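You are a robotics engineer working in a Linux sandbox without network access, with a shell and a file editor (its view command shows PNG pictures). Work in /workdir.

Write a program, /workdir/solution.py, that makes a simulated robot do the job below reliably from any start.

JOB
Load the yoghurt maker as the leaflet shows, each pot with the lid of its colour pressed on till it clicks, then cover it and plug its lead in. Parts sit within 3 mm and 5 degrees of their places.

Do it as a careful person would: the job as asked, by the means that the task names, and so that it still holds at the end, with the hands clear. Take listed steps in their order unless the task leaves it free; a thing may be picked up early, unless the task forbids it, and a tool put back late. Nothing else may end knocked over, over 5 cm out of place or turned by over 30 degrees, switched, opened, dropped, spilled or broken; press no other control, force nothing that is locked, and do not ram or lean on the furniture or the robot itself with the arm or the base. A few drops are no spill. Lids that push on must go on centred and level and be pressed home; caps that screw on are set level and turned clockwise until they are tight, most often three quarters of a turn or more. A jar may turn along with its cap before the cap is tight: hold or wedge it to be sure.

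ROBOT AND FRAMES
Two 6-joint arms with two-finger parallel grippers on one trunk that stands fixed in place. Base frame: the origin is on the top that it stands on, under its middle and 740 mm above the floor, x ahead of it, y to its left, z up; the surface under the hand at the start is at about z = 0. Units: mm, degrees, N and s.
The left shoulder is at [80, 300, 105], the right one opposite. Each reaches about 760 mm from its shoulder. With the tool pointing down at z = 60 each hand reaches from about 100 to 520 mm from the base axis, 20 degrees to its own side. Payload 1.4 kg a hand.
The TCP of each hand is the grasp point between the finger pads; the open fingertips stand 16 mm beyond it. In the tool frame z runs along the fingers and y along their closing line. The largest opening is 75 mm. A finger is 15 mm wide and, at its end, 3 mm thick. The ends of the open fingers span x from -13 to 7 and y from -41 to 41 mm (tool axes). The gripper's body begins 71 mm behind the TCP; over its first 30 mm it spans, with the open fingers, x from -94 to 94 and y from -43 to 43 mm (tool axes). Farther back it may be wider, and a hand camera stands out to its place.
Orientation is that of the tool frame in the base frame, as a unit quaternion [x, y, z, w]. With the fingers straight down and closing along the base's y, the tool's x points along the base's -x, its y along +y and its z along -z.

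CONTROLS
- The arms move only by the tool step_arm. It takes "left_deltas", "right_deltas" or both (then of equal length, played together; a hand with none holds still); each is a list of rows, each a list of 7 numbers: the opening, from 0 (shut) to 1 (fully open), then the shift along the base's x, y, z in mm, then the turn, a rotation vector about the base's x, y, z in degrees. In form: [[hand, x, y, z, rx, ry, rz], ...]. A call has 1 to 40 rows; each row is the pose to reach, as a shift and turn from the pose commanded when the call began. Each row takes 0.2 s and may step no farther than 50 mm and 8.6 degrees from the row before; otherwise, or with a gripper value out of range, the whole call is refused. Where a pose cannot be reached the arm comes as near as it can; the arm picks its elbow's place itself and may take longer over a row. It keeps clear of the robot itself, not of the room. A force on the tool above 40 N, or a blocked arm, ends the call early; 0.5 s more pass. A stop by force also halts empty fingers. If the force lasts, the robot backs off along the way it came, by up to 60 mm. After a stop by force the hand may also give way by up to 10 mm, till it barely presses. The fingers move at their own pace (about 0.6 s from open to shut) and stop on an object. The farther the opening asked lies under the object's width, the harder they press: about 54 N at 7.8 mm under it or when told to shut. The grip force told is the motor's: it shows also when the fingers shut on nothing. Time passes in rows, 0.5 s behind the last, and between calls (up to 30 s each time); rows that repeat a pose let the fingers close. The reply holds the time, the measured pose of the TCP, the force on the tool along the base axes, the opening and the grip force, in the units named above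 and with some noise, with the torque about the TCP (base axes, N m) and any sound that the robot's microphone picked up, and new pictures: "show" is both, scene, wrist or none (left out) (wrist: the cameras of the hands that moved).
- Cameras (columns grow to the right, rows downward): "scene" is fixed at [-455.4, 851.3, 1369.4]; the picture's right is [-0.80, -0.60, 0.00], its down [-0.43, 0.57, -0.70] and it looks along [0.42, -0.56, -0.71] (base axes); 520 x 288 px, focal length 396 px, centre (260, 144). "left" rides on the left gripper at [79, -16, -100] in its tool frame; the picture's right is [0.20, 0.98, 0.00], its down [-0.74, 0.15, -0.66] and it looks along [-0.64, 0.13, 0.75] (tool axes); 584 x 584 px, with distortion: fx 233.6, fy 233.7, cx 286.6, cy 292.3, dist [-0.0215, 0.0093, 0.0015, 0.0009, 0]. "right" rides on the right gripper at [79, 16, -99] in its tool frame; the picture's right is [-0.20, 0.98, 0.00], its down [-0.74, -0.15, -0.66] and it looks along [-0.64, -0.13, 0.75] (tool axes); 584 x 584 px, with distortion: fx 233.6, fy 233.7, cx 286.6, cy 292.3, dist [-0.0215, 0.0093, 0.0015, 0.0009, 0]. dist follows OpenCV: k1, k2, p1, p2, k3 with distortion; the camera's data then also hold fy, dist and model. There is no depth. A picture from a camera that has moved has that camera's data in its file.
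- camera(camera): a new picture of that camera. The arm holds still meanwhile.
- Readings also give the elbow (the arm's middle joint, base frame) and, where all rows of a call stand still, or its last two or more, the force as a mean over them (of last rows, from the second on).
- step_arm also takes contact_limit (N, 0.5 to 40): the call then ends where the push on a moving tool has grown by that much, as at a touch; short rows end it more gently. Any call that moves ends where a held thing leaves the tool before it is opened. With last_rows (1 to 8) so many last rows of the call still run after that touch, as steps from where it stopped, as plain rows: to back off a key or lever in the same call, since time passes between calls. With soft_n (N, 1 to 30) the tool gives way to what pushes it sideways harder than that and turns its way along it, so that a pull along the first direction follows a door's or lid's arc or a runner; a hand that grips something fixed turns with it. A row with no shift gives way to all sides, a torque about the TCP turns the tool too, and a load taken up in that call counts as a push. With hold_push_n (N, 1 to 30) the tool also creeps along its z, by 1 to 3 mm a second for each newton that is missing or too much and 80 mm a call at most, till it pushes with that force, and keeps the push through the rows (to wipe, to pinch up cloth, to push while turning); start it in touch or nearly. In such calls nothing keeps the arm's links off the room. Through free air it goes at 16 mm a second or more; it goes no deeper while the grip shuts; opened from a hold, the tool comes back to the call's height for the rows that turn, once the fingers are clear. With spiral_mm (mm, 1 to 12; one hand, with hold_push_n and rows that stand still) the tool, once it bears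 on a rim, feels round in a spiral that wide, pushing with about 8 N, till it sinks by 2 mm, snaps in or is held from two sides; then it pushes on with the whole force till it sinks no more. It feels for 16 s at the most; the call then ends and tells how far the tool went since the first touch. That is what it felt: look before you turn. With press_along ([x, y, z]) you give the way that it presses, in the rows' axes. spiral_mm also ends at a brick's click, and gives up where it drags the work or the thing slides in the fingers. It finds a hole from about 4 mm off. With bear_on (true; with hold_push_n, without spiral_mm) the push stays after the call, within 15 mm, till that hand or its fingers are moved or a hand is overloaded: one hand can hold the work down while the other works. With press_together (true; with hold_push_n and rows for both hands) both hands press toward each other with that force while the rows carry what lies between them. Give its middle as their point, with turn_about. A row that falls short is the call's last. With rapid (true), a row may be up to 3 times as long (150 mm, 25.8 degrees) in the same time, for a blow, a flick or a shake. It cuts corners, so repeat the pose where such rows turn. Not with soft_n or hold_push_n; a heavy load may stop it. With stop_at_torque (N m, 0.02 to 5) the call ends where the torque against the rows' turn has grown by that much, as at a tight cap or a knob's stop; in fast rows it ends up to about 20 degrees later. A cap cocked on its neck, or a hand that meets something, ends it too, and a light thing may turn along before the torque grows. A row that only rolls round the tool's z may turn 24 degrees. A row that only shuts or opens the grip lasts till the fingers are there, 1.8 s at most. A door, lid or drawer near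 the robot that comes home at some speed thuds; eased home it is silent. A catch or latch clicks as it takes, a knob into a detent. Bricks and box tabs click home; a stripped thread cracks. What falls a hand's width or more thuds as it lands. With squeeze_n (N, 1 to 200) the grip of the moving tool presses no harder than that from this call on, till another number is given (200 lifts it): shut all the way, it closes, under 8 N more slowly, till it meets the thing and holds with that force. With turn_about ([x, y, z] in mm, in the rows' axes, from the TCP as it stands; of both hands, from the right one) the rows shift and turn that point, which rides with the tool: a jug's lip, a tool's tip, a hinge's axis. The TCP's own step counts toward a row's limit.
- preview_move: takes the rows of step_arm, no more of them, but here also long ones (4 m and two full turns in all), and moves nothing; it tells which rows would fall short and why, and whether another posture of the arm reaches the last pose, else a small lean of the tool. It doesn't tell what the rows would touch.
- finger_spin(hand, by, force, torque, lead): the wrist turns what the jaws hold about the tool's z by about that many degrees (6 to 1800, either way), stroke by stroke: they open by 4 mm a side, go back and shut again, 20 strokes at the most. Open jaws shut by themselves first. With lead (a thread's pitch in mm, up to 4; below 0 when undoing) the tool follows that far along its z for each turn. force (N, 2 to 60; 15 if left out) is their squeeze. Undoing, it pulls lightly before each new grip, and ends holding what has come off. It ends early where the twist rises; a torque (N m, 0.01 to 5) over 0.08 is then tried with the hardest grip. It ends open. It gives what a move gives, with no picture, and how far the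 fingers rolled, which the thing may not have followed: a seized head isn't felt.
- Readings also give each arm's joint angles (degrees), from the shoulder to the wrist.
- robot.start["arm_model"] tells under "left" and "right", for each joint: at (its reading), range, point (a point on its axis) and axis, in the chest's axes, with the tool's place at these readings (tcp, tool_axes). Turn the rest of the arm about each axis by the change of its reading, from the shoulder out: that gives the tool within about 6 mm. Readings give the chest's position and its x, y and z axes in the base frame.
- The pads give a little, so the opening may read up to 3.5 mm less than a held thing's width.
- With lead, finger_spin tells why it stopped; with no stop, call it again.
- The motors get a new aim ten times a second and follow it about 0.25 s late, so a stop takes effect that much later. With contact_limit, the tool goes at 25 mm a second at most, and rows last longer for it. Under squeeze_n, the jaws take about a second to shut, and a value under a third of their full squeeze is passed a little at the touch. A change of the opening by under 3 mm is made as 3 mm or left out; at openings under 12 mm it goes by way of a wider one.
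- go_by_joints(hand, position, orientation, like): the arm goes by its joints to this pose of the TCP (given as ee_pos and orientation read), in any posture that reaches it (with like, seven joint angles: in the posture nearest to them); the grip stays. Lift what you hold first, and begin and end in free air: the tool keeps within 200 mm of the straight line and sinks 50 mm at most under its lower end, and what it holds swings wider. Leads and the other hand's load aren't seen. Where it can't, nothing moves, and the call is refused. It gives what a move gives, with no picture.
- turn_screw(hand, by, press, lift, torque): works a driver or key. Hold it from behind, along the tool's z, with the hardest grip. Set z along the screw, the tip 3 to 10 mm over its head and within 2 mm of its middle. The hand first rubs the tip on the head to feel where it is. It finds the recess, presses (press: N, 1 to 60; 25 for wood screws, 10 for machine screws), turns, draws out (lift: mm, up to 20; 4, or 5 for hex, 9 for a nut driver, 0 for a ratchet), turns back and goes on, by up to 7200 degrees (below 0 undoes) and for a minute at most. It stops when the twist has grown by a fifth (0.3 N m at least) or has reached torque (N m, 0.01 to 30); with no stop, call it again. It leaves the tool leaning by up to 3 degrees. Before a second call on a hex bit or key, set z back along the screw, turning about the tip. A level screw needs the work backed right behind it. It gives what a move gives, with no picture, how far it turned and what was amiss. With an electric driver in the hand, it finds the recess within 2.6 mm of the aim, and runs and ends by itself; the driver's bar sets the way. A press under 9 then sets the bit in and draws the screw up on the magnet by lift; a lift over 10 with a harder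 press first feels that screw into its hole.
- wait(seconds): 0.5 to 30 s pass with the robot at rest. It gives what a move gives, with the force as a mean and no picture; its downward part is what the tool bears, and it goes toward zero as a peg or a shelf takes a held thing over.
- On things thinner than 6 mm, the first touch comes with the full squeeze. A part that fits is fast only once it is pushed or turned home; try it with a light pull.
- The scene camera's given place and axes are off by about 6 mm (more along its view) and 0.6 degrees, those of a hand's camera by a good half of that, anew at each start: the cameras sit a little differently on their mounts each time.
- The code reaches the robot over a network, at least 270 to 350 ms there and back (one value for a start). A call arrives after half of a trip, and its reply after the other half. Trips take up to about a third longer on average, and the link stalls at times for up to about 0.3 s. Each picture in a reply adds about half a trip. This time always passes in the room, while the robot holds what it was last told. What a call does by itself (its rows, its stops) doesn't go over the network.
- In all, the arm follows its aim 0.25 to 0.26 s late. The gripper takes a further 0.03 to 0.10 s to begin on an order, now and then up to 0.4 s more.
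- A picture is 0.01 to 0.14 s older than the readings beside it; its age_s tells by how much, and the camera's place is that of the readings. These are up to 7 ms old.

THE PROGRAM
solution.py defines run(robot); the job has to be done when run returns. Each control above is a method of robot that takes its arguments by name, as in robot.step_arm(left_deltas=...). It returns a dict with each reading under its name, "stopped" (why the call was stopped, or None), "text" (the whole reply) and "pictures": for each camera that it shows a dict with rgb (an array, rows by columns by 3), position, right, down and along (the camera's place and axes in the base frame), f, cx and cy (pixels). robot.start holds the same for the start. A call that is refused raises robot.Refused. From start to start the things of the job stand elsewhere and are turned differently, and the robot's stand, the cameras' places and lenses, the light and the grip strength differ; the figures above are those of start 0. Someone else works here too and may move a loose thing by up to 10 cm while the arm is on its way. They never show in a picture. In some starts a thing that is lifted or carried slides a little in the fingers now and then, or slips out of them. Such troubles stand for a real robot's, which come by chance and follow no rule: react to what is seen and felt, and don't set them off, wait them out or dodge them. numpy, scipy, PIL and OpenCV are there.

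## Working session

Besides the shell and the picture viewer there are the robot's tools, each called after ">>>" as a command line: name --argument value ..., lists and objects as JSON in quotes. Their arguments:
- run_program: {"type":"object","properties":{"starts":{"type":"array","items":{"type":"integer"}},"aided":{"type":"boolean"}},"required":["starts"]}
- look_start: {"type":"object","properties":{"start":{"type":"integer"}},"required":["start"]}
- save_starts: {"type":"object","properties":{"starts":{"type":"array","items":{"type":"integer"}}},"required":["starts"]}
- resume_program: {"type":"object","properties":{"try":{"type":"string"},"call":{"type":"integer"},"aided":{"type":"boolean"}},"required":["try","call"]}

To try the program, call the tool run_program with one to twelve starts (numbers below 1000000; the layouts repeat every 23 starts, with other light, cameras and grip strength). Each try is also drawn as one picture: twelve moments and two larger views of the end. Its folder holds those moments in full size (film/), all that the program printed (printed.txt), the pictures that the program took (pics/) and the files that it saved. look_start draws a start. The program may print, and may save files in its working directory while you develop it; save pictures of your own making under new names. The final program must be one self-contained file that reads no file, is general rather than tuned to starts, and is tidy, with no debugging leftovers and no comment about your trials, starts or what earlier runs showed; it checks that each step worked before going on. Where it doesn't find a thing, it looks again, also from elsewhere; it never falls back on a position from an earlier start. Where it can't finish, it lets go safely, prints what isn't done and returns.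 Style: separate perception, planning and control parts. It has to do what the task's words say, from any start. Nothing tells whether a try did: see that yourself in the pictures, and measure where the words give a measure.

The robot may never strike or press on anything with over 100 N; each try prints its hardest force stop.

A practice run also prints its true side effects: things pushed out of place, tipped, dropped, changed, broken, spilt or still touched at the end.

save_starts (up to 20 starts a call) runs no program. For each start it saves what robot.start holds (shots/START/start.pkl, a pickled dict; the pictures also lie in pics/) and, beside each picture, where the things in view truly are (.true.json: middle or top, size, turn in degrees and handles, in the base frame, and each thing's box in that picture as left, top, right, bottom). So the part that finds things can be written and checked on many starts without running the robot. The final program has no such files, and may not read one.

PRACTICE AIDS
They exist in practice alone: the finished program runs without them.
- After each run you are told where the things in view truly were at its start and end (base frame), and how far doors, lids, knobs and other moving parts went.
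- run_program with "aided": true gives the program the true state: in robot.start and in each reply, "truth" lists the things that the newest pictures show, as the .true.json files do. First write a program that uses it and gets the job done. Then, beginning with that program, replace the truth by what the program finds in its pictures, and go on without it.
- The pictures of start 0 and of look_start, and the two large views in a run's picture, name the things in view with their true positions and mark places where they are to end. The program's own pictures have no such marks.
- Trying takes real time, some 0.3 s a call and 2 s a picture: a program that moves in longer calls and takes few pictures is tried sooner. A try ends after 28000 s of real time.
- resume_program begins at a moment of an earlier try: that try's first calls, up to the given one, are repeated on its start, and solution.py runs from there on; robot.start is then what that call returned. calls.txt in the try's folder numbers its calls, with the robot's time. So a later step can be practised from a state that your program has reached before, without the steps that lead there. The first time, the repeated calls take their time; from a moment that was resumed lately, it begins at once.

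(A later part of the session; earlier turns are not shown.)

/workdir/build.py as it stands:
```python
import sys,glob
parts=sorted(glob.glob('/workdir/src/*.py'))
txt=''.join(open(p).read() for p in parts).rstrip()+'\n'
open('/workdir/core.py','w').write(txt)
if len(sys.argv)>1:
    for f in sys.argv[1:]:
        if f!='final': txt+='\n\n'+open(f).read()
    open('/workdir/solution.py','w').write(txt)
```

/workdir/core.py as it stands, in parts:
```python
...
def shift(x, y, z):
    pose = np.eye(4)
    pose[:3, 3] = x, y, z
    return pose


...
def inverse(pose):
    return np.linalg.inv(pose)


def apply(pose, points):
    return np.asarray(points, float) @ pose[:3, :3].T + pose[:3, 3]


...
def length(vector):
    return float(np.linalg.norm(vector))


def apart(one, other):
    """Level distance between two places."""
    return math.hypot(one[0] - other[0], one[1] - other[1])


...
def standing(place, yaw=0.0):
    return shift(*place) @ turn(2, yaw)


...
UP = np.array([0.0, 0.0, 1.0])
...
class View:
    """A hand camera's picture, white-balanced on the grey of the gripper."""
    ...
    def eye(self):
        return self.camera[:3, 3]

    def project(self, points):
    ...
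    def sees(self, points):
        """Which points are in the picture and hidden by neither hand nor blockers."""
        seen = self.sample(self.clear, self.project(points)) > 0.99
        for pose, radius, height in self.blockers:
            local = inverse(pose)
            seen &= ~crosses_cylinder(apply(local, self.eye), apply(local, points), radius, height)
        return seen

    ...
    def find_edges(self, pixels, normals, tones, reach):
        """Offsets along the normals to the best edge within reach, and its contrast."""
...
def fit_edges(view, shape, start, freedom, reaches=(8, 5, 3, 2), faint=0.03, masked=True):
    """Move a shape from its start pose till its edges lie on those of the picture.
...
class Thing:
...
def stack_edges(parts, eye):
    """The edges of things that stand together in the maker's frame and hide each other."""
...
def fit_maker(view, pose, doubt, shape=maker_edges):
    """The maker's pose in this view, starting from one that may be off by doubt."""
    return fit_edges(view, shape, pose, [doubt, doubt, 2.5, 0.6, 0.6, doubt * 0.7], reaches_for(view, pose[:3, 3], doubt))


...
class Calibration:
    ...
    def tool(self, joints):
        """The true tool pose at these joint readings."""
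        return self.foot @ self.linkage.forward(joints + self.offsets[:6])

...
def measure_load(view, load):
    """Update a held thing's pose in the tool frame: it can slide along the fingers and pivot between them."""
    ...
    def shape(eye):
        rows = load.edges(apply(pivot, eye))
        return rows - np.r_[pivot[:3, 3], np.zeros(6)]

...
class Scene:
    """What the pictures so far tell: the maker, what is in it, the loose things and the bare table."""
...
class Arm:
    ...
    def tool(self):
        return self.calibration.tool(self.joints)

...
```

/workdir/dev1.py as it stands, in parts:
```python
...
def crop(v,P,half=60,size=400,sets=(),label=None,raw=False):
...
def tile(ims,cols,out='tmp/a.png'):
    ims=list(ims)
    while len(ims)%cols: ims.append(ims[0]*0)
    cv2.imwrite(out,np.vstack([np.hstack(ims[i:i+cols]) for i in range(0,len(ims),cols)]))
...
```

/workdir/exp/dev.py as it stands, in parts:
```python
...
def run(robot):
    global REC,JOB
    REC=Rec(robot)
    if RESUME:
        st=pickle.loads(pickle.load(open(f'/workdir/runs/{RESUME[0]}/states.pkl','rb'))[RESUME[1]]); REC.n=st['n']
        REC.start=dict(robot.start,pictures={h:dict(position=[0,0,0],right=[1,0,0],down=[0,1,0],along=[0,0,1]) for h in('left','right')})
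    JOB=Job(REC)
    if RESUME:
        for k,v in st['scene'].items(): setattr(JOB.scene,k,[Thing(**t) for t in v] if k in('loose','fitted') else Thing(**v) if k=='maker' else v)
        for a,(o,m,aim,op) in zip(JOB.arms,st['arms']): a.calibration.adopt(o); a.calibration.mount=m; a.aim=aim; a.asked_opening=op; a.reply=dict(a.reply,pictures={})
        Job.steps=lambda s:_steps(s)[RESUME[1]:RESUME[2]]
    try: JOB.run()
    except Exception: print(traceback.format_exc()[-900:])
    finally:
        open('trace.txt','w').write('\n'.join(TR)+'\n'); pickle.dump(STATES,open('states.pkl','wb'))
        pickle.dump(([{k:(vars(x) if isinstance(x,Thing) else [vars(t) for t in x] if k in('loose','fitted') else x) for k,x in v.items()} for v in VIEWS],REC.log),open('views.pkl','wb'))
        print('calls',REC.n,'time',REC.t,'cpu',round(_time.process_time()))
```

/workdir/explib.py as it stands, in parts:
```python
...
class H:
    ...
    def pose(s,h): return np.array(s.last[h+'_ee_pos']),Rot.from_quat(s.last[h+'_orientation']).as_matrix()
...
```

View /workdir/runs/022_start1/film.png

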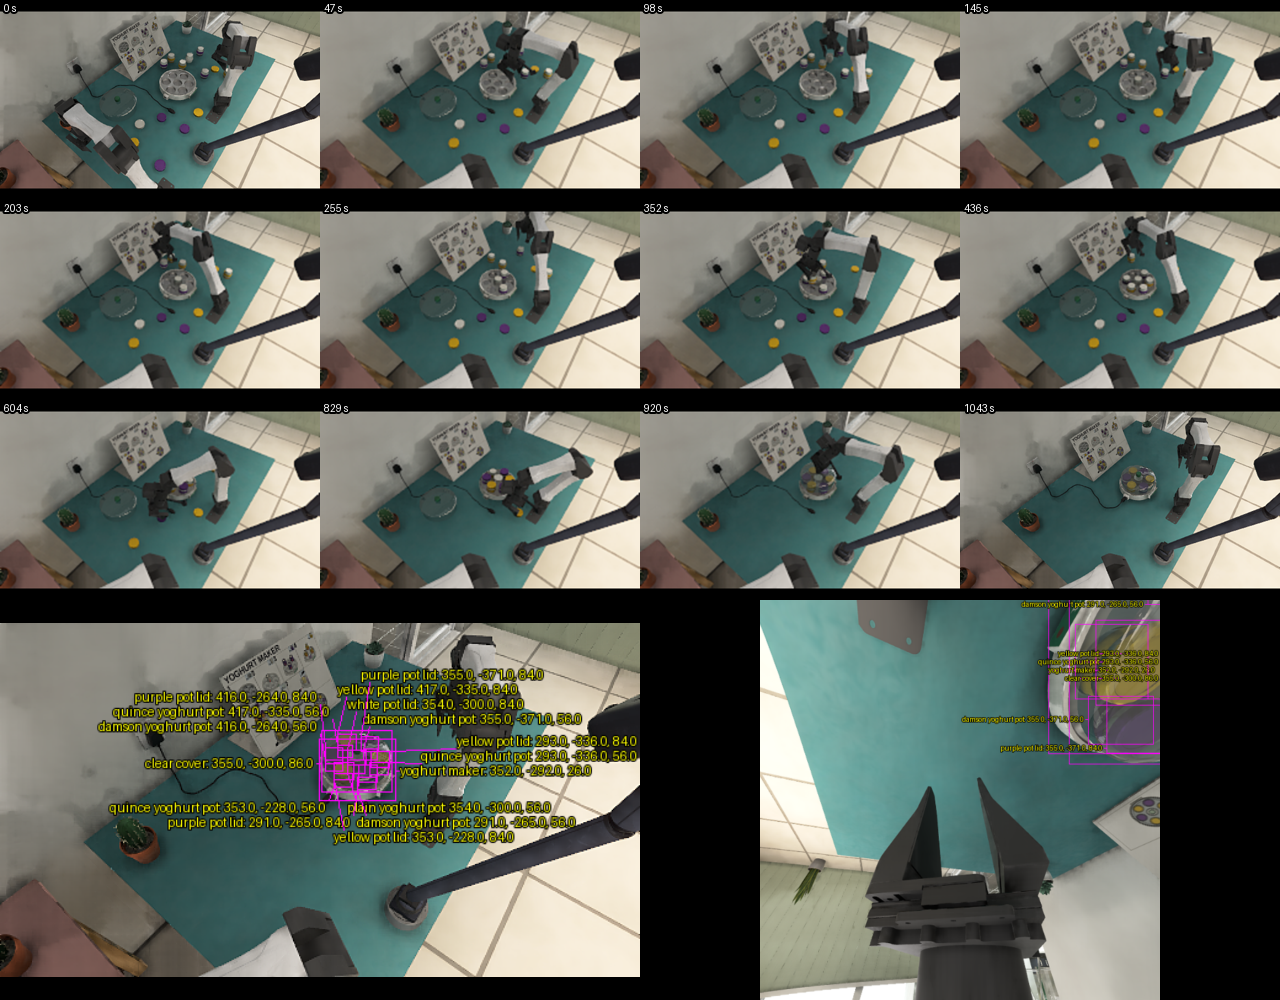

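```bash
cd /workdir && cat >> dev1.py <<'E'
def rviews(run):
    """views recorded by exp/dev.py"""
    d=glob.glob(f'runs/{run}*')[0]; V,log=pickle.load(open(d+'/views.pkl','rb')); out={}; off=0
    F=sorted(glob.glob(d+'/pics/*.png')); F=[f for f in F if not os.path.basename(f).startswith('000')]
    keys=list(dict.fromkeys((x['n'],x['arm']) for x in V)); byn={(int(os.path.basename(f).split('_')[0]),os.path.basename(f).split('_')[1][:-4]):f for f in F}
    if not all(k in byn for k in keys):
        ks=sorted(byn); idx={}
        for k in keys:
            x=[x for x in V if (x['n'],x['arm'])==k][0]
            idx[k]=min((q for q in ks if q[1]==k[1]),key=lambda q:length(np.subtract(json.load(open(byn[q][:-4]+'.json'))['position'],x['pic']['position'])))
        byn={k:byn[q] for k,q in idx.items()}
    for x in V:
        k=(x['n'],x['arm'])
        if x['n'] in out: out[x['n']].bys.append(x['by']); continue
        v=View(dict(x['pic'],rgb=cv2.imread(byn[k])[...,::-1].copy()),x['mount'],x['tool'],x['opening']); v.n=x['n']; v.bys=[x['by']]; v.truth=x['truth']; v.arm=x['arm']
        S=Scene(); S.maker=x['maker'] and Thing(**x['maker']); S.fitted=[Thing(**t) for t in x['fitted']]; S.loose=[Thing(**t) for t in x['loose']]; v.scene=S; v.load=x['load'] and Thing(**x['load']); out[v.n]=v
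    return out
def judged(v,shape,pose):
    """(good points, bad points) of a shape's visible edges"""
    r=shape(apply(inverse(pose),v.eye)); r=r[v.sees(apply(pose,r[:,:3]))]; P=apply(pose,r[:,:3]); px=v.project(P)
    al=v.project(apply(pose,r[:,:3]+.1*r[:,3:6]))-px; n=al[:,::-1]*[-1,1]/np.linalg.norm(al,axis=1)[:,None]
    o,c=v.find_edges(px,n,r[:,6:],2); g=(c>.03)&(abs(o)<.8); return [(P[g],(0,255,0)),(P[~g],(0,0,255))]
E
ls runs/022_start1/pics | sed -n '7,14p'; cat > tmp/x0.py <<'E'
from dev1 import *
V=rviews('022'); ims=[]
for n in (91,95,256,259,451,457):
    v=V[n]; S=v.scene; measure_load(v,v.load); held=replace(v.load,pose=v.tool@v.load.pose)
    parts=[Thing('maker','white',np.eye(4))]+S.fitted; sh=lambda e:stack_edges(parts,e); v.blockers=[held.blocker]
    f=fit_maker(v,S.maker.pose,4,sh); sets=judged(v,sh,f.pose)
    ims.append(crop(v,S.maker.place+[0,0,60],190,620,sets,label=f'{n} {f.share:.2f}'))
tile(ims,3)
E
./py tmp/x0.py
```

```text
001_left.json
001_left.png
002_left.json
002_left.png
004_left.json
004_left.png
005_left.json
005_left.png
```

View /workdir/tmp/a.png

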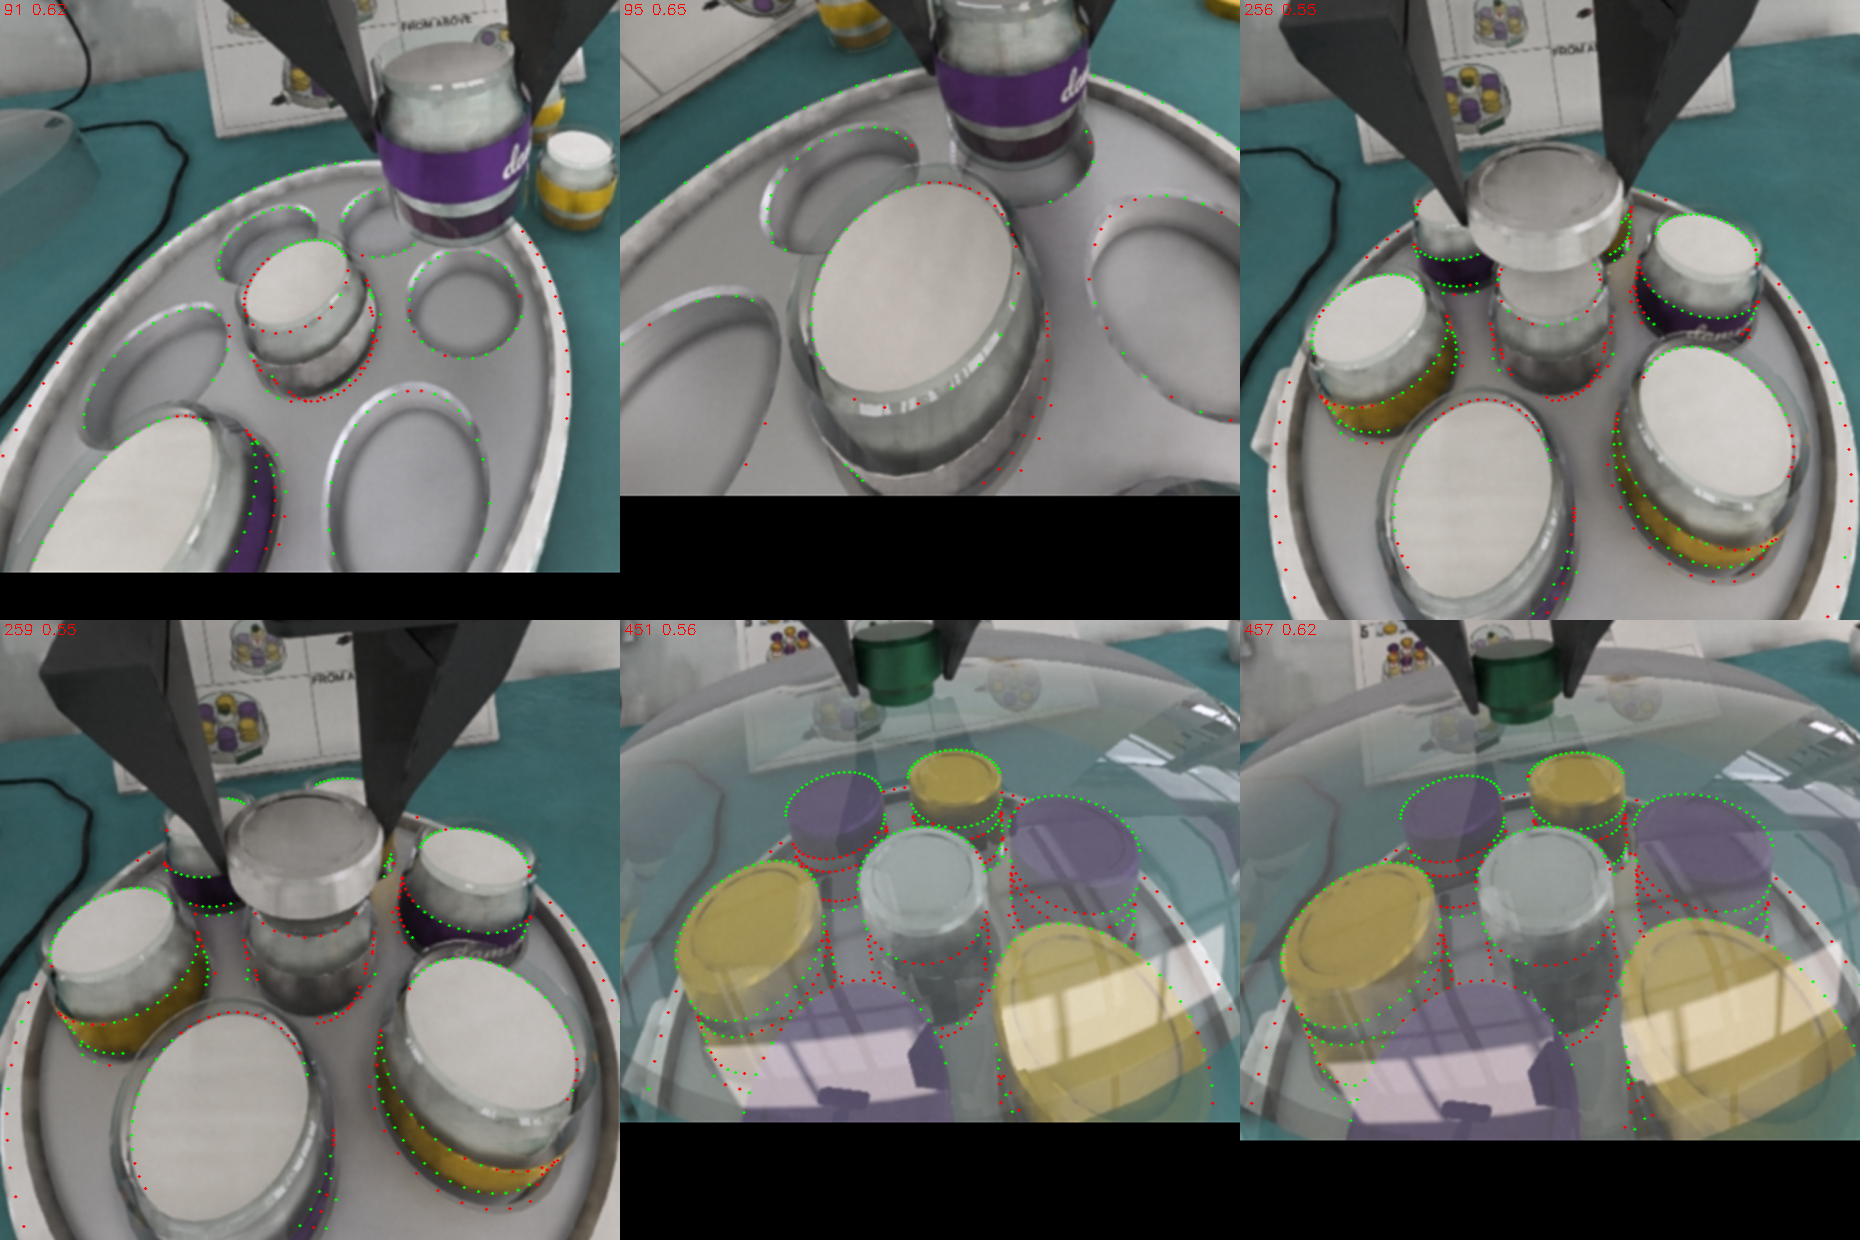

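```bash
cd /workdir && grep confirm runs/022_start1/trace.txt | grep pot | cut -c1-120 | sed -n '7,30p'; cat > tmp/x1.py <<'E'
from dev1 import *
V=rviews('022'); ims=[]
for n,P,c in ((109,(402,-684,0),'purple'),(113,(405,-685,4),'purple'),(208,None,'yellow'),(15,(427,-570,2),'white')):
    v=V[n]; S=v.scene
    th=Thing('pot',c,standing(P)) if P else min([t for t in S.loose if t.kind=='pot'],key=lambda t:apart(t.place,v.tool[:3,3]))
    for dz in (-5,4):
        ray=(v.eye-th.place-40*UP); st=shift(*(ray/ray[2]*dz))@th.pose
        f=fit_edges(v,th.edges,st,[3,3,3,0,0,0],(6,4,3,2,2)); print(n,f.pose[:3,3],f.share,f.count)
        ims.append(crop(v,th.place+[0,0,35],70,440,judged(v,th.edges,f.pose),label=f'{n} {f.share:.2f} z{f.pose[2,3]:.1f}'))
tile(ims,4)
E
./py tmp/x1.py
```

```text
109 255s  confirm purple pot True [ 396.8 -677.4   -6.7] 0.80/59 (array([ 405., -678.,    0.]), 0)
110 258s  confirm purple pot False [ 396.8 -677.4   -6.7] 0.14/10 (array([ 405., -678.,    0.]), 0)
113 264s  confirm purple pot True [ 405.1 -685.2    4.1] 0.89/66 (array([ 405., -678.,    0.]), 0)
114 267s  confirm purple pot True [ 403.5 -684.4    1.9] 0.89/66 (array([ 405., -678.,    0.]), 0)
148 325s  confirm yellow pot True [ 137.7 -590.     1.5] 0.82/59 (array([ 140., -585.,    0.]), 0)
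149 328s  confirm yellow pot True [ 137.9 -590.8    2. ] 0.89/64 (array([ 140., -585.,    0.]), 0)
178 380s  confirm yellow pot True [ 428.6 -478.8    0.2] 0.85/61 (array([ 430., -472.,    0.]), 0)
179 383s  confirm yellow pot True [ 430.9 -478.1    1. ] 0.85/63 (array([ 430., -472.,    0.]), 0)
208 433s  confirm yellow pot True [ 521.1 -487.9  -11.2] 0.64/46 (array([ 534., -484.,    0.]), 0)
209 436s  confirm yellow pot False [ 521.1 -487.9  -11.2] 0.08/6 (array([ 534., -484.,    0.]), 0)
212 442s  confirm yellow pot True [ 534.1 -493.2    3.6] 0.85/62 (array([ 534., -484.,    0.]), 0)
213 445s  confirm yellow pot True [ 533.7 -492.1    1.1] 0.88/64 (array([ 534., -484.,    0.]), 0)
109 [ 399.92 -684.36   -6.03] 0.2702702702702703 20
109 [ 395.71 -675.94    3.09] 0.4594594594594595 34
113 [ 405.31 -685.45    3.65] 0.9054054054054054 67
113 [ 404.81 -684.82    4.57] 0.9054054054054054 67
208 [ 534.16 -492.69   -7.11] 0.1267605633802817 9
208 [ 530.12 -488.96    4.06] 0.1095890410958904 8
15 [ 427.79 -570.97    3.34] 0.7464788732394366 53
15 [ 427.41 -570.64    3.97] 0.7285714285714285 51
```

View /workdir/tmp/a.png

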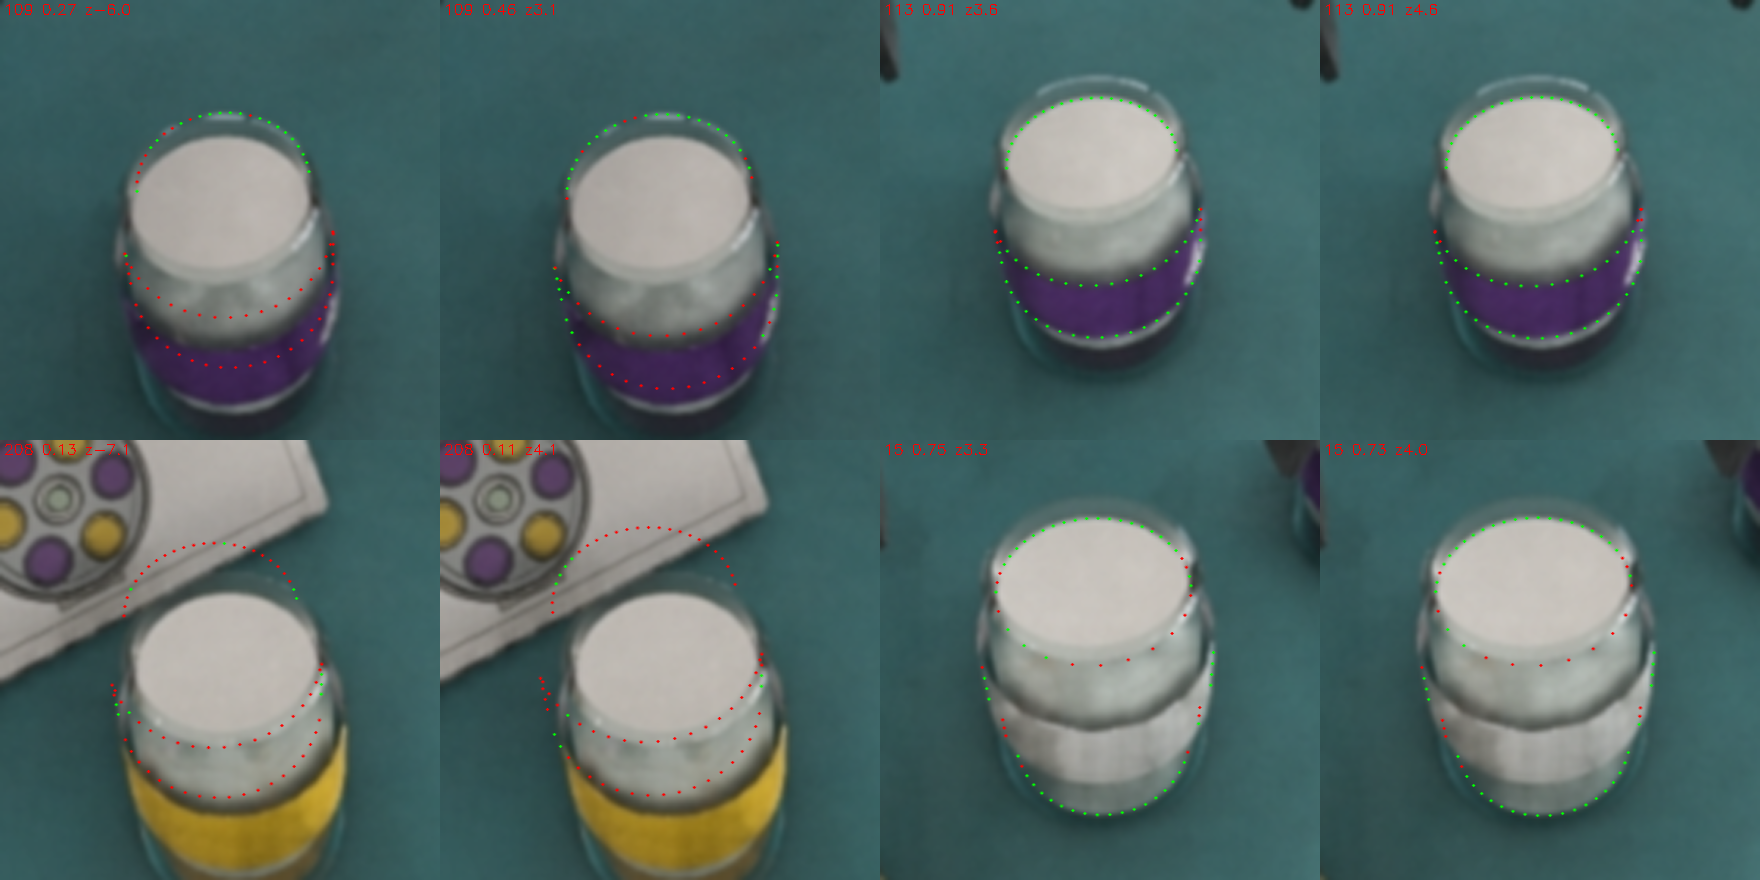

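```bash
cd /workdir && ls && wc -l src/*
```

```text
ba0.py
build.py
core.py
dev0.py
dev1.py
exp
explib.py
kin0.py
mk
mont.py
pics
py
refine.py
runs
shots
solution.py
src
start0
tmp
   19 src/10_head.py
  166 src/20_geometry.py
  211 src/30_view.py
  186 src/40_shapes.py
  205 src/45_find.py
   94 src/50_calibrate.py
  160 src/55_scene.py
  143 src/60_room.py
  183 src/65_plan.py
  124 src/70_control.py
  251 src/75_handle.py
  183 src/80_job.py
 1925 total
```

```bash
cd /workdir && cat src/10_head.py src/20_geometry.py src/30_view.py
```

```text
"""Load a yoghurt maker with seven pots, lid them, cover it and plug it in.

The file has five parts: geometry, perception, planning, control and the job.
Units are mm, degrees and N. Poses are 4 x 4 matrices in the base frame.
"""
import math
from dataclasses import dataclass, replace
from itertools import product

import cv2
import numpy as np
from scipy import ndimage
from scipy.optimize import least_squares
from scipy.spatial.transform import Rotation


class Trouble(Exception):
    """A step did not work out as it should."""


# =============================================================================
# Geometry: poses and the arms' kinematics
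# =============================================================================

def turn(axis, angle):
    """Pose that turns about the x (0), y (1) or z (2) axis."""
    c, s = math.cos(math.radians(angle)), math.sin(math.radians(angle))
    i, j = (axis + 1) % 3, (axis + 2) % 3
    pose = np.eye(4)
    pose[i, i], pose[i, j], pose[j, i], pose[j, j] = c, -s, s, c
    return pose


def shift(x, y, z):
    pose = np.eye(4)
    pose[:3, 3] = x, y, z
    return pose


def twist(vector):
    """Pose from a shift and a rotation vector."""
    pose = shift(*vector[:3])
    pose[:3, :3] = cv2.Rodrigues(np.radians(np.asarray(vector[3:], float)))[0]
    return pose


def untwist(pose):
    return np.r_[pose[:3, 3], Rotation.from_matrix(pose[:3, :3]).as_rotvec(degrees=True)]


def inverse(pose):
    return np.linalg.inv(pose)


def apply(pose, points):
    return np.asarray(points, float) @ pose[:3, :3].T + pose[:3, 3]


def difference(start, end):
    """Shift and rotation vector from one pose to another, in base axes."""
    return np.r_[end[:3, 3] - start[:3, 3], untwist(end @ inverse(start))[3:]]


def moved(pose, change):
    """The inverse of difference."""
    result = twist(np.r_[0, 0, 0, change[3:]]) @ pose
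    result[:3, 3] = pose[:3, 3] + change[:3]
    return result


def line(start, end, step=25.0, swing=4.5):
    """Poses along a straight move, without its start."""
    change = difference(start, end)
    count = max(1, math.ceil(length(change[:3]) / step), math.ceil(length(change[3:]) / swing))
    return [moved(start, change * (index + 1) / count) for index in range(count)]


def sweep(centre, start, end, step=30.0, swing=5.5):
    """Poses along a move that swings round an upright axis, without its start."""
    first, last = bearing(start[:3, 3] - centre), bearing(end[:3, 3] - centre)
    local = inverse(standing(centre, first)) @ start
    change = difference(local, inverse(standing(centre, last)) @ end)
    travel = length(change[:3]) + math.radians(abs(last - first)) * length(local[:2, 3])
    count = max(1, math.ceil(travel / step), math.ceil((length(change[3:]) + abs(last - first)) / swing))
    return [standing(centre, first + (last - first) * part) @ moved(local, change * part)
            for part in np.arange(1, count + 1) / count]


def raised(pose, height):
    return shift(0, 0, height) @ pose


def length(vector):
    return float(np.linalg.norm(vector))


def apart(one, other):
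    """Level distance between two places."""
    return math.hypot(one[0] - other[0], one[1] - other[1])


def bearing(vector):
    return math.degrees(math.atan2(vector[1], vector[0]))


def unit(angle):
    """Level unit vector(s) of a bearing."""
    a = np.radians(angle)
    return np.stack([np.cos(a), np.sin(a), np.zeros_like(a)], -1)


def wrap(angle, period=360.0):
    return (angle + period / 2) % period - period / 2


def lean(pose):
    """Angle between a pose's z axis and the vertical."""
    return math.degrees(math.acos(np.clip(pose[2, 2], -1, 1)))


def standing(place, yaw=0.0):
    return shift(*place) @ turn(2, yaw)


DOWN = np.diag([-1.0, 1.0, -1.0, 1.0])
UP = np.array([0.0, 0.0, 1.0])


def hand_pose(place, heading, tilt, roll=0.0):
    """Fingers down, leant by tilt towards heading; the camera trails behind."""
    return standing(place, heading) @ turn(1, -tilt) @ turn(2, roll) @ DOWN


class Linkage:
    """The six moving joints of one arm."""
    LOW = np.array([-148.0, -88, 15, -88, 2, -118])
    HIGH = np.array([173.0, 118, 175, 88, 178, 118])
    STIFFNESS = np.array([170, 200, 200, 16, 14, 8.7])      # N m per radian
    SHOULDER, UPPER, FORE, RISE, WRIST = (20, 0, 105), 264.0, 245.0, 60.0, 74.0
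    TOOL = np.array([44.0, 0.0, 166.3])

    def __init__(self, name):
        self.side = 1 if name == "right" else -1
        self.base = np.array([60.0, -300.0 * self.side, 0.0])

    def frames(self, q):
        """Poses at the shoulder, elbow, forearm's end, wrist and tool."""
        s = self.side
        shoulder = standing(self.base, s * q[0]) @ shift(*self.SHOULDER) @ turn(1, q[1])
        elbow = shoulder @ shift(0, 0, self.UPPER) @ turn(1, q[2] - 90)
        fore = elbow @ shift(self.FORE, 0, self.RISE) @ turn(1, q[3] - 90)
        wrist = fore @ shift(0, 0, -self.WRIST) @ turn(0, s * (90 - q[4])) @ turn(2, -s * q[5]) @ DOWN
        return shoulder, elbow, fore, wrist, wrist @ shift(*self.TOOL)

    def forward(self, q):
        return self.frames(q)[-1]

    def joints(self, pose):
        """Joint angles for a tool pose, whatever their limits; with a straight elbow if it is too far."""
        wrist = pose[:3, 3] - pose[:3, :3] @ self.TOOL - self.base
        swing = bearing(wrist)
        m = turn(2, -swing) @ pose @ DOWN
        pitch = math.atan2(m[0, 2], m[2, 2])
        x = math.hypot(wrist[0], wrist[1]) - self.SHOULDER[0] + self.WRIST * math.sin(pitch)
        z = wrist[2] - self.SHOULDER[2] + self.WRIST * math.cos(pitch)
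        fore = math.hypot(self.FORE, self.RISE)
        cosine = np.clip((x * x + z * z - self.UPPER ** 2 - fore ** 2) / (2 * self.UPPER * fore), -1, 1)
        bend = math.acos(cosine)
        q2 = math.atan2(x, z) - math.atan2(fore * math.sin(bend), self.UPPER + fore * cosine)
        q3 = bend + math.atan2(self.RISE, self.FORE)
        q5 = math.pi / 2 + self.side * math.asin(np.clip(m[1, 2], -1, 1))
        q6 = -self.side * math.atan2(m[1, 0], m[1, 1])
        return np.degrees([self.side * math.radians(swing), q2, q3, pitch - q2 - q3 + math.pi, q5, q6])

    def room(self, q):
        """How far the joints are from their nearest limit."""
        return min((q - self.LOW).min(), (self.HIGH - q).min())

    def give(self, q, force):
        """How far the motors have to lead the soft joints for the tool to exert a force."""
        tool = self.forward(q)[:3, 3]
        levers = np.array([self.forward(q + step)[:3, 3] - tool for step in np.degrees(np.eye(6) / 1000)])
        return np.degrees(levers @ force / self.STIFFNESS)



# =============================================================================
# Perception: pictures and edge fitting
# =============================================================================

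# An edge's tone is the mix of R, G and B that drops from its inside to its outside.
ANY, LIGHT, DARK = (0, 0, 0), (0.33, 0.33, 0.33), (-0.33, -0.33, -0.33)
TONES = {"yellow": (0.7, 0.1, -0.8), "purple": (0.6, -1.0, 0.4), "white": (0.8, 0, 0), "green": (-0.3, 0.9, -1.0)}

# One finger, from its gripping face, and the hand's body, in the tool frame.
FINGER = np.array([[6.5, 0, 16], [-6.5, 0, 16], [6.5, 2.5, 16], [-6.5, 2.5, 16], [11, 0, -71],
                   [11, 21.5, -57], [11, 21.5, -71], [-62, 0, -66], [-62, 21.5, -66]])
FULL_OPENING = 75.0


def finger_corners(opening):
    return [(FINGER + [0, opening / 2, 0]) * [1, side, 1] for side in (1, -1)]


class View:
    """A hand camera's picture, white-balanced on the grey of the gripper."""
    GREY_PATCH = np.s_[480:580, 262:332]
    BODY = np.s_[392:, 80:505]

    def __init__(self, picture, mount, tool, opening):
        self.picture, self.mount, self.tool, self.opening = picture, mount, tool, opening
        self.focal = np.array([picture["f"], picture.get("fy", picture["f"])])
        self.centre = np.array([picture["cx"], picture["cy"]])
        self.distortion = picture.get("dist", [0.0] * 5)
        rgb = cv2.GaussianBlur(np.asarray(picture["rgb"], np.float32), (0, 0), 0.7)
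        grey = rgb[self.GREY_PATCH].mean((0, 1))
        gain = grey.mean() / grey
        self.image = np.minimum(rgb * gain, 255 * gain.min()).astype(np.float32)
        self.classes, self.level = self._classify(grey.mean())
        self.clear = self._clear_of_hand()
        self.blockers = []

    def _classify(self, grey):
        """Colour class masks, and the table's brightness."""
        red, green, blue = cv2.split(self.image + 12)
        a, b = np.log(red / green), np.log(blue / green)
        table = (a < -0.2) & (np.abs(b) < 0.12)
        level = float(np.median(green[table])) if table.sum() > 3000 else 2.3 * grey + 12
        neutral = (np.abs(a) < 0.17) & (np.abs(b) < 0.2)
        masks = {"table": table,
                 "yellow": (b < -0.33) & (a > -0.2) & (a < 0.33) & (red > 0.55 * level),
                 "purple": (b > 0.2) & (a > 0.08),
                 "green": (a < -0.25) & (b < -0.14),
                 "pale": neutral & (red > 0.7 * level),
                 "white": neutral & (red > min(1.05 * level, 215)),
                 "dark": neutral & (green < 0.62 * level)}
        return {name: mask.astype(np.float32) for name, mask in masks.items()}, level

    def _clear_of_hand(self):
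        hand = np.zeros(self.image.shape[:2], np.uint8)
        for corners in finger_corners(self.opening):
            pixels = self.project(apply(self.tool, corners))
            cv2.fillConvexPoly(hand, cv2.convexHull(np.round(pixels).astype(np.int32)), 1)
        hand[self.BODY] = 1
        hand[[0, -1]] = hand[:, [0, -1]] = 1
        return 1 - cv2.dilate(hand, np.ones((7, 7), np.uint8)).astype(np.float32)

    @property
    def camera(self):
        return self.tool @ self.mount

    @property
    def eye(self):
        return self.camera[:3, 3]

    def project(self, points):
        camera = self.camera
        local = (np.asarray(points, float) - camera[:3, 3]) @ camera[:3, :3]
        depth = np.maximum(local[..., 2], 1e-3)
        x, y = np.clip(local[..., 0] / depth, -2, 2), np.clip(local[..., 1] / depth, -2, 2)
        k1, k2, p1, p2, k3 = self.distortion
        r = x * x + y * y
        lens = np.stack([x * k + 2 * p1 * x * y + p2 * (r + 2 * x * x),
                         y * k + p1 * (r + 2 * y * y) + 2 * p2 * x * y], -1)
        return lens * self.focal + self.centre

    @staticmethod
    def sample(layer, pixels, how=cv2.INTER_LINEAR):
        grid = np.asarray(pixels, np.float32)
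        flat = grid.reshape(-1, grid.shape[-2], 2)
        return cv2.remap(layer, flat, None, how).reshape(grid.shape[:-1] + layer.shape[2:])

    def sees(self, points):
        """Which points are in the picture and hidden by neither hand nor blockers."""
        seen = self.sample(self.clear, self.project(points)) > 0.99
        for pose, radius, height in self.blockers:
            local = inverse(pose)
            seen &= ~crosses_cylinder(apply(local, self.eye), apply(local, points), radius, height)
        return seen

    def share(self, name, points):
        """Share of the visible points that are of a colour class; nan if most are hidden."""
        seen = self.sees(points)
        if seen.mean() < 0.35:
            return math.nan
        return float(self.sample(self.classes[name], self.project(points))[seen].mean())

    def find_edges(self, pixels, normals, tones, reach):
        """Offsets along the normals to the best edge within reach, and its contrast."""
        steps = np.arange(-reach - 1.25, reach + 1.3, 0.25)
        profile = self.sample(self.image, pixels[:, None] + normals[:, None] * steps[:, None], cv2.INTER_CUBIC)
        drop = profile[:, :-8] - profile[:, 8:]
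        toned = np.einsum("nsc,nc->ns", drop, tones)
        strength = np.where(tones.any(1)[:, None], toned, np.linalg.norm(drop, axis=2) / 1.7) / self.level
        before, at, after = strength[:, :-2], strength[:, 1:-1], strength[:, 2:]
        steps = steps[5:-5]
        peaks = np.where((at >= before) & (at > after), at, 0)
        best = np.arange(len(at)), np.argmax(peaks * np.exp(-0.6 * (steps / reach) ** 2), 1)
        bend = np.minimum(before[best] - 2 * at[best] + after[best], -1e-9)
        return steps[best[1]] + np.clip((before[best] - after[best]) / bend, -1, 1) / 8, peaks[best]


def crosses_cylinder(eye, points, radius, height):
    """Which sight lines from the eye to the points pass through an upright cylinder."""
    ray = points - eye
    a = np.maximum(ray[..., 0] ** 2 + ray[..., 1] ** 2, 1e-9)
    b = ray[..., :2] @ eye[:2] / a
    root = np.sqrt(np.maximum(b * b - (eye[:2] @ eye[:2] - radius ** 2) / a, 0))
    rise = np.where(np.abs(ray[..., 2]) < 1e-9, 1e-9, ray[..., 2])
    foot, top = -eye[2] / rise, (height - eye[2]) / rise
    enter = np.maximum(np.maximum(-b - root, np.minimum(foot, top)), 0)
    leave = np.minimum(np.minimum(-b + root, np.maximum(foot, top)), 1)
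    return leave > enter


def edge(start, end, tone, count=8):
    """Samples of a straight edge that has its inside on the left, as rows (point, tangent, tone)."""
    start, end = np.asarray(start, float), np.asarray(end, float)
    points = start + np.outer((np.arange(count) + 1) / (count + 1), end - start)
    return np.c_[points, np.tile(np.r_[(end - start) / length(end - start), tone], (count, 1))]


def arc(radius, z, tone, eye=None, side=0, centre=(0, 0, 0), count=48):
    """Samples of a level circle: all of it, or its side that faces (1) or shuns (-1) the eye."""
    angles = np.arange(count) * 360 / count
    points = np.add(centre, radius * unit(angles)) + z * UP
    rows = np.c_[points, unit(angles + 90), np.tile(tone, (count, 1))]
    if side:
        sight = (eye - points) / np.linalg.norm(eye - points, axis=1)[:, None]
        rows = rows[side * (sight * unit(angles)).sum(1) > 0.03]
    return rows


@dataclass
class Fit:
    pose: np.ndarray
    share: float        # of the visible edge samples that the picture confirms
    count: int          # of confirmed samples
    spread: np.ndarray  # remaining uncertainty along and about the thing's axes


def fit_edges(view, shape, start, freedom, reaches=(8, 5, 3, 2), faint=0.03, masked=True):
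    """Move a shape from its start pose till its edges lie on those of the picture.

    shape(eye) gives the edge samples seen from an eye in its own frame; freedom holds
    the expected errors of the start pose, as a shift and a turn in that frame.
    """
    freedom = np.maximum(np.asarray(freedom, float), 1e-3)
    x, nudges = np.zeros(6), np.eye(6) * 0.01
    for reach in reaches:
        pose = start @ twist(x)
        rows = shape(apply(inverse(pose), view.eye))
        if masked and len(rows):
            rows = rows[view.sees(apply(pose, rows[:, :3]))]
        if len(rows) < 6:
            return Fit(start, 0.0, 0, freedom)
        points = rows[:, :3]
        pixels = view.project(apply(pose, points))
        along = view.project(apply(pose, points + 0.1 * rows[:, 3:6])) - pixels
        normals = along[:, ::-1] * [-1, 1] / np.maximum(np.linalg.norm(along, axis=1), 1e-9)[:, None]
        offsets, contrast = view.find_edges(pixels, normals, rows[:, 6:], reach)
        slopes = np.stack([((view.project(apply(start @ twist(x + nudge), points)) - pixels) * normals).sum(1)
                           for nudge in nudges], 1) / 0.01
        step, scale = np.zeros(6), max(0.5, reach / 4)
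        for width in (4, 2, 1, 1):
            misses = offsets - slopes @ step
            weights = (contrast > faint) / (1 + (misses / (scale * width)) ** 2) / (2 * scale) ** 2
            information = slopes.T @ (slopes * weights[:, None]) + np.diag(freedom ** -2)
            step = np.linalg.solve(information, slopes.T @ (weights * offsets) - x / freedom ** 2)
        x = x + step
    good = (contrast > faint) & (np.abs(offsets - slopes @ step) < 0.8)
    return Fit(start @ twist(x), float(good.mean()), int(good.sum()), np.sqrt(np.diag(np.linalg.inv(information))))


def finger_edges(_eye):
    """The outline of the fully open fingers."""
    near, far, outer = [6.55, 37.5, 15.9], [-6.5, 37.5, 15.9], [6.55, 40, 15.9]
    bend, root, knee, hip = [-16.6, 37.5, 1.6], [-41.2, 37.5, -35.2], [9, 43.4, -14.2], [10.4, 52.7, -40]
    rows = np.vstack([edge(near, far, DARK, 3), edge(far, bend, DARK, 5), edge(bend, root, DARK, 9),
                      edge(knee, outer, DARK, 8), edge(hip, knee, DARK, 10), edge(outer, near, DARK, 1)])
    return np.vstack([rows, rows * [1, -1, 1, -1, 1, -1, 1, 1, 1]])


def measure_mount(views):
    """The camera's true place on the hand, from where the open fingers show in the pictures."""
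    errors = []
    for view in views:
        fit = fit_edges(view, finger_edges, view.tool, [3.3, 3.3, 3.5, 0.35, 0.35, 0.35],
                        (16, 12, 8, 5, 3, 2), masked=False)
        if fit.share > 0.6:
            errors.append(untwist(inverse(fit.pose) @ view.camera @ inverse(views[0].mount)))
    if not errors:
        raise Trouble("the fingers are not to be seen in the hand camera")
    return twist(np.median(errors, 0)) @ views[0].mount
```

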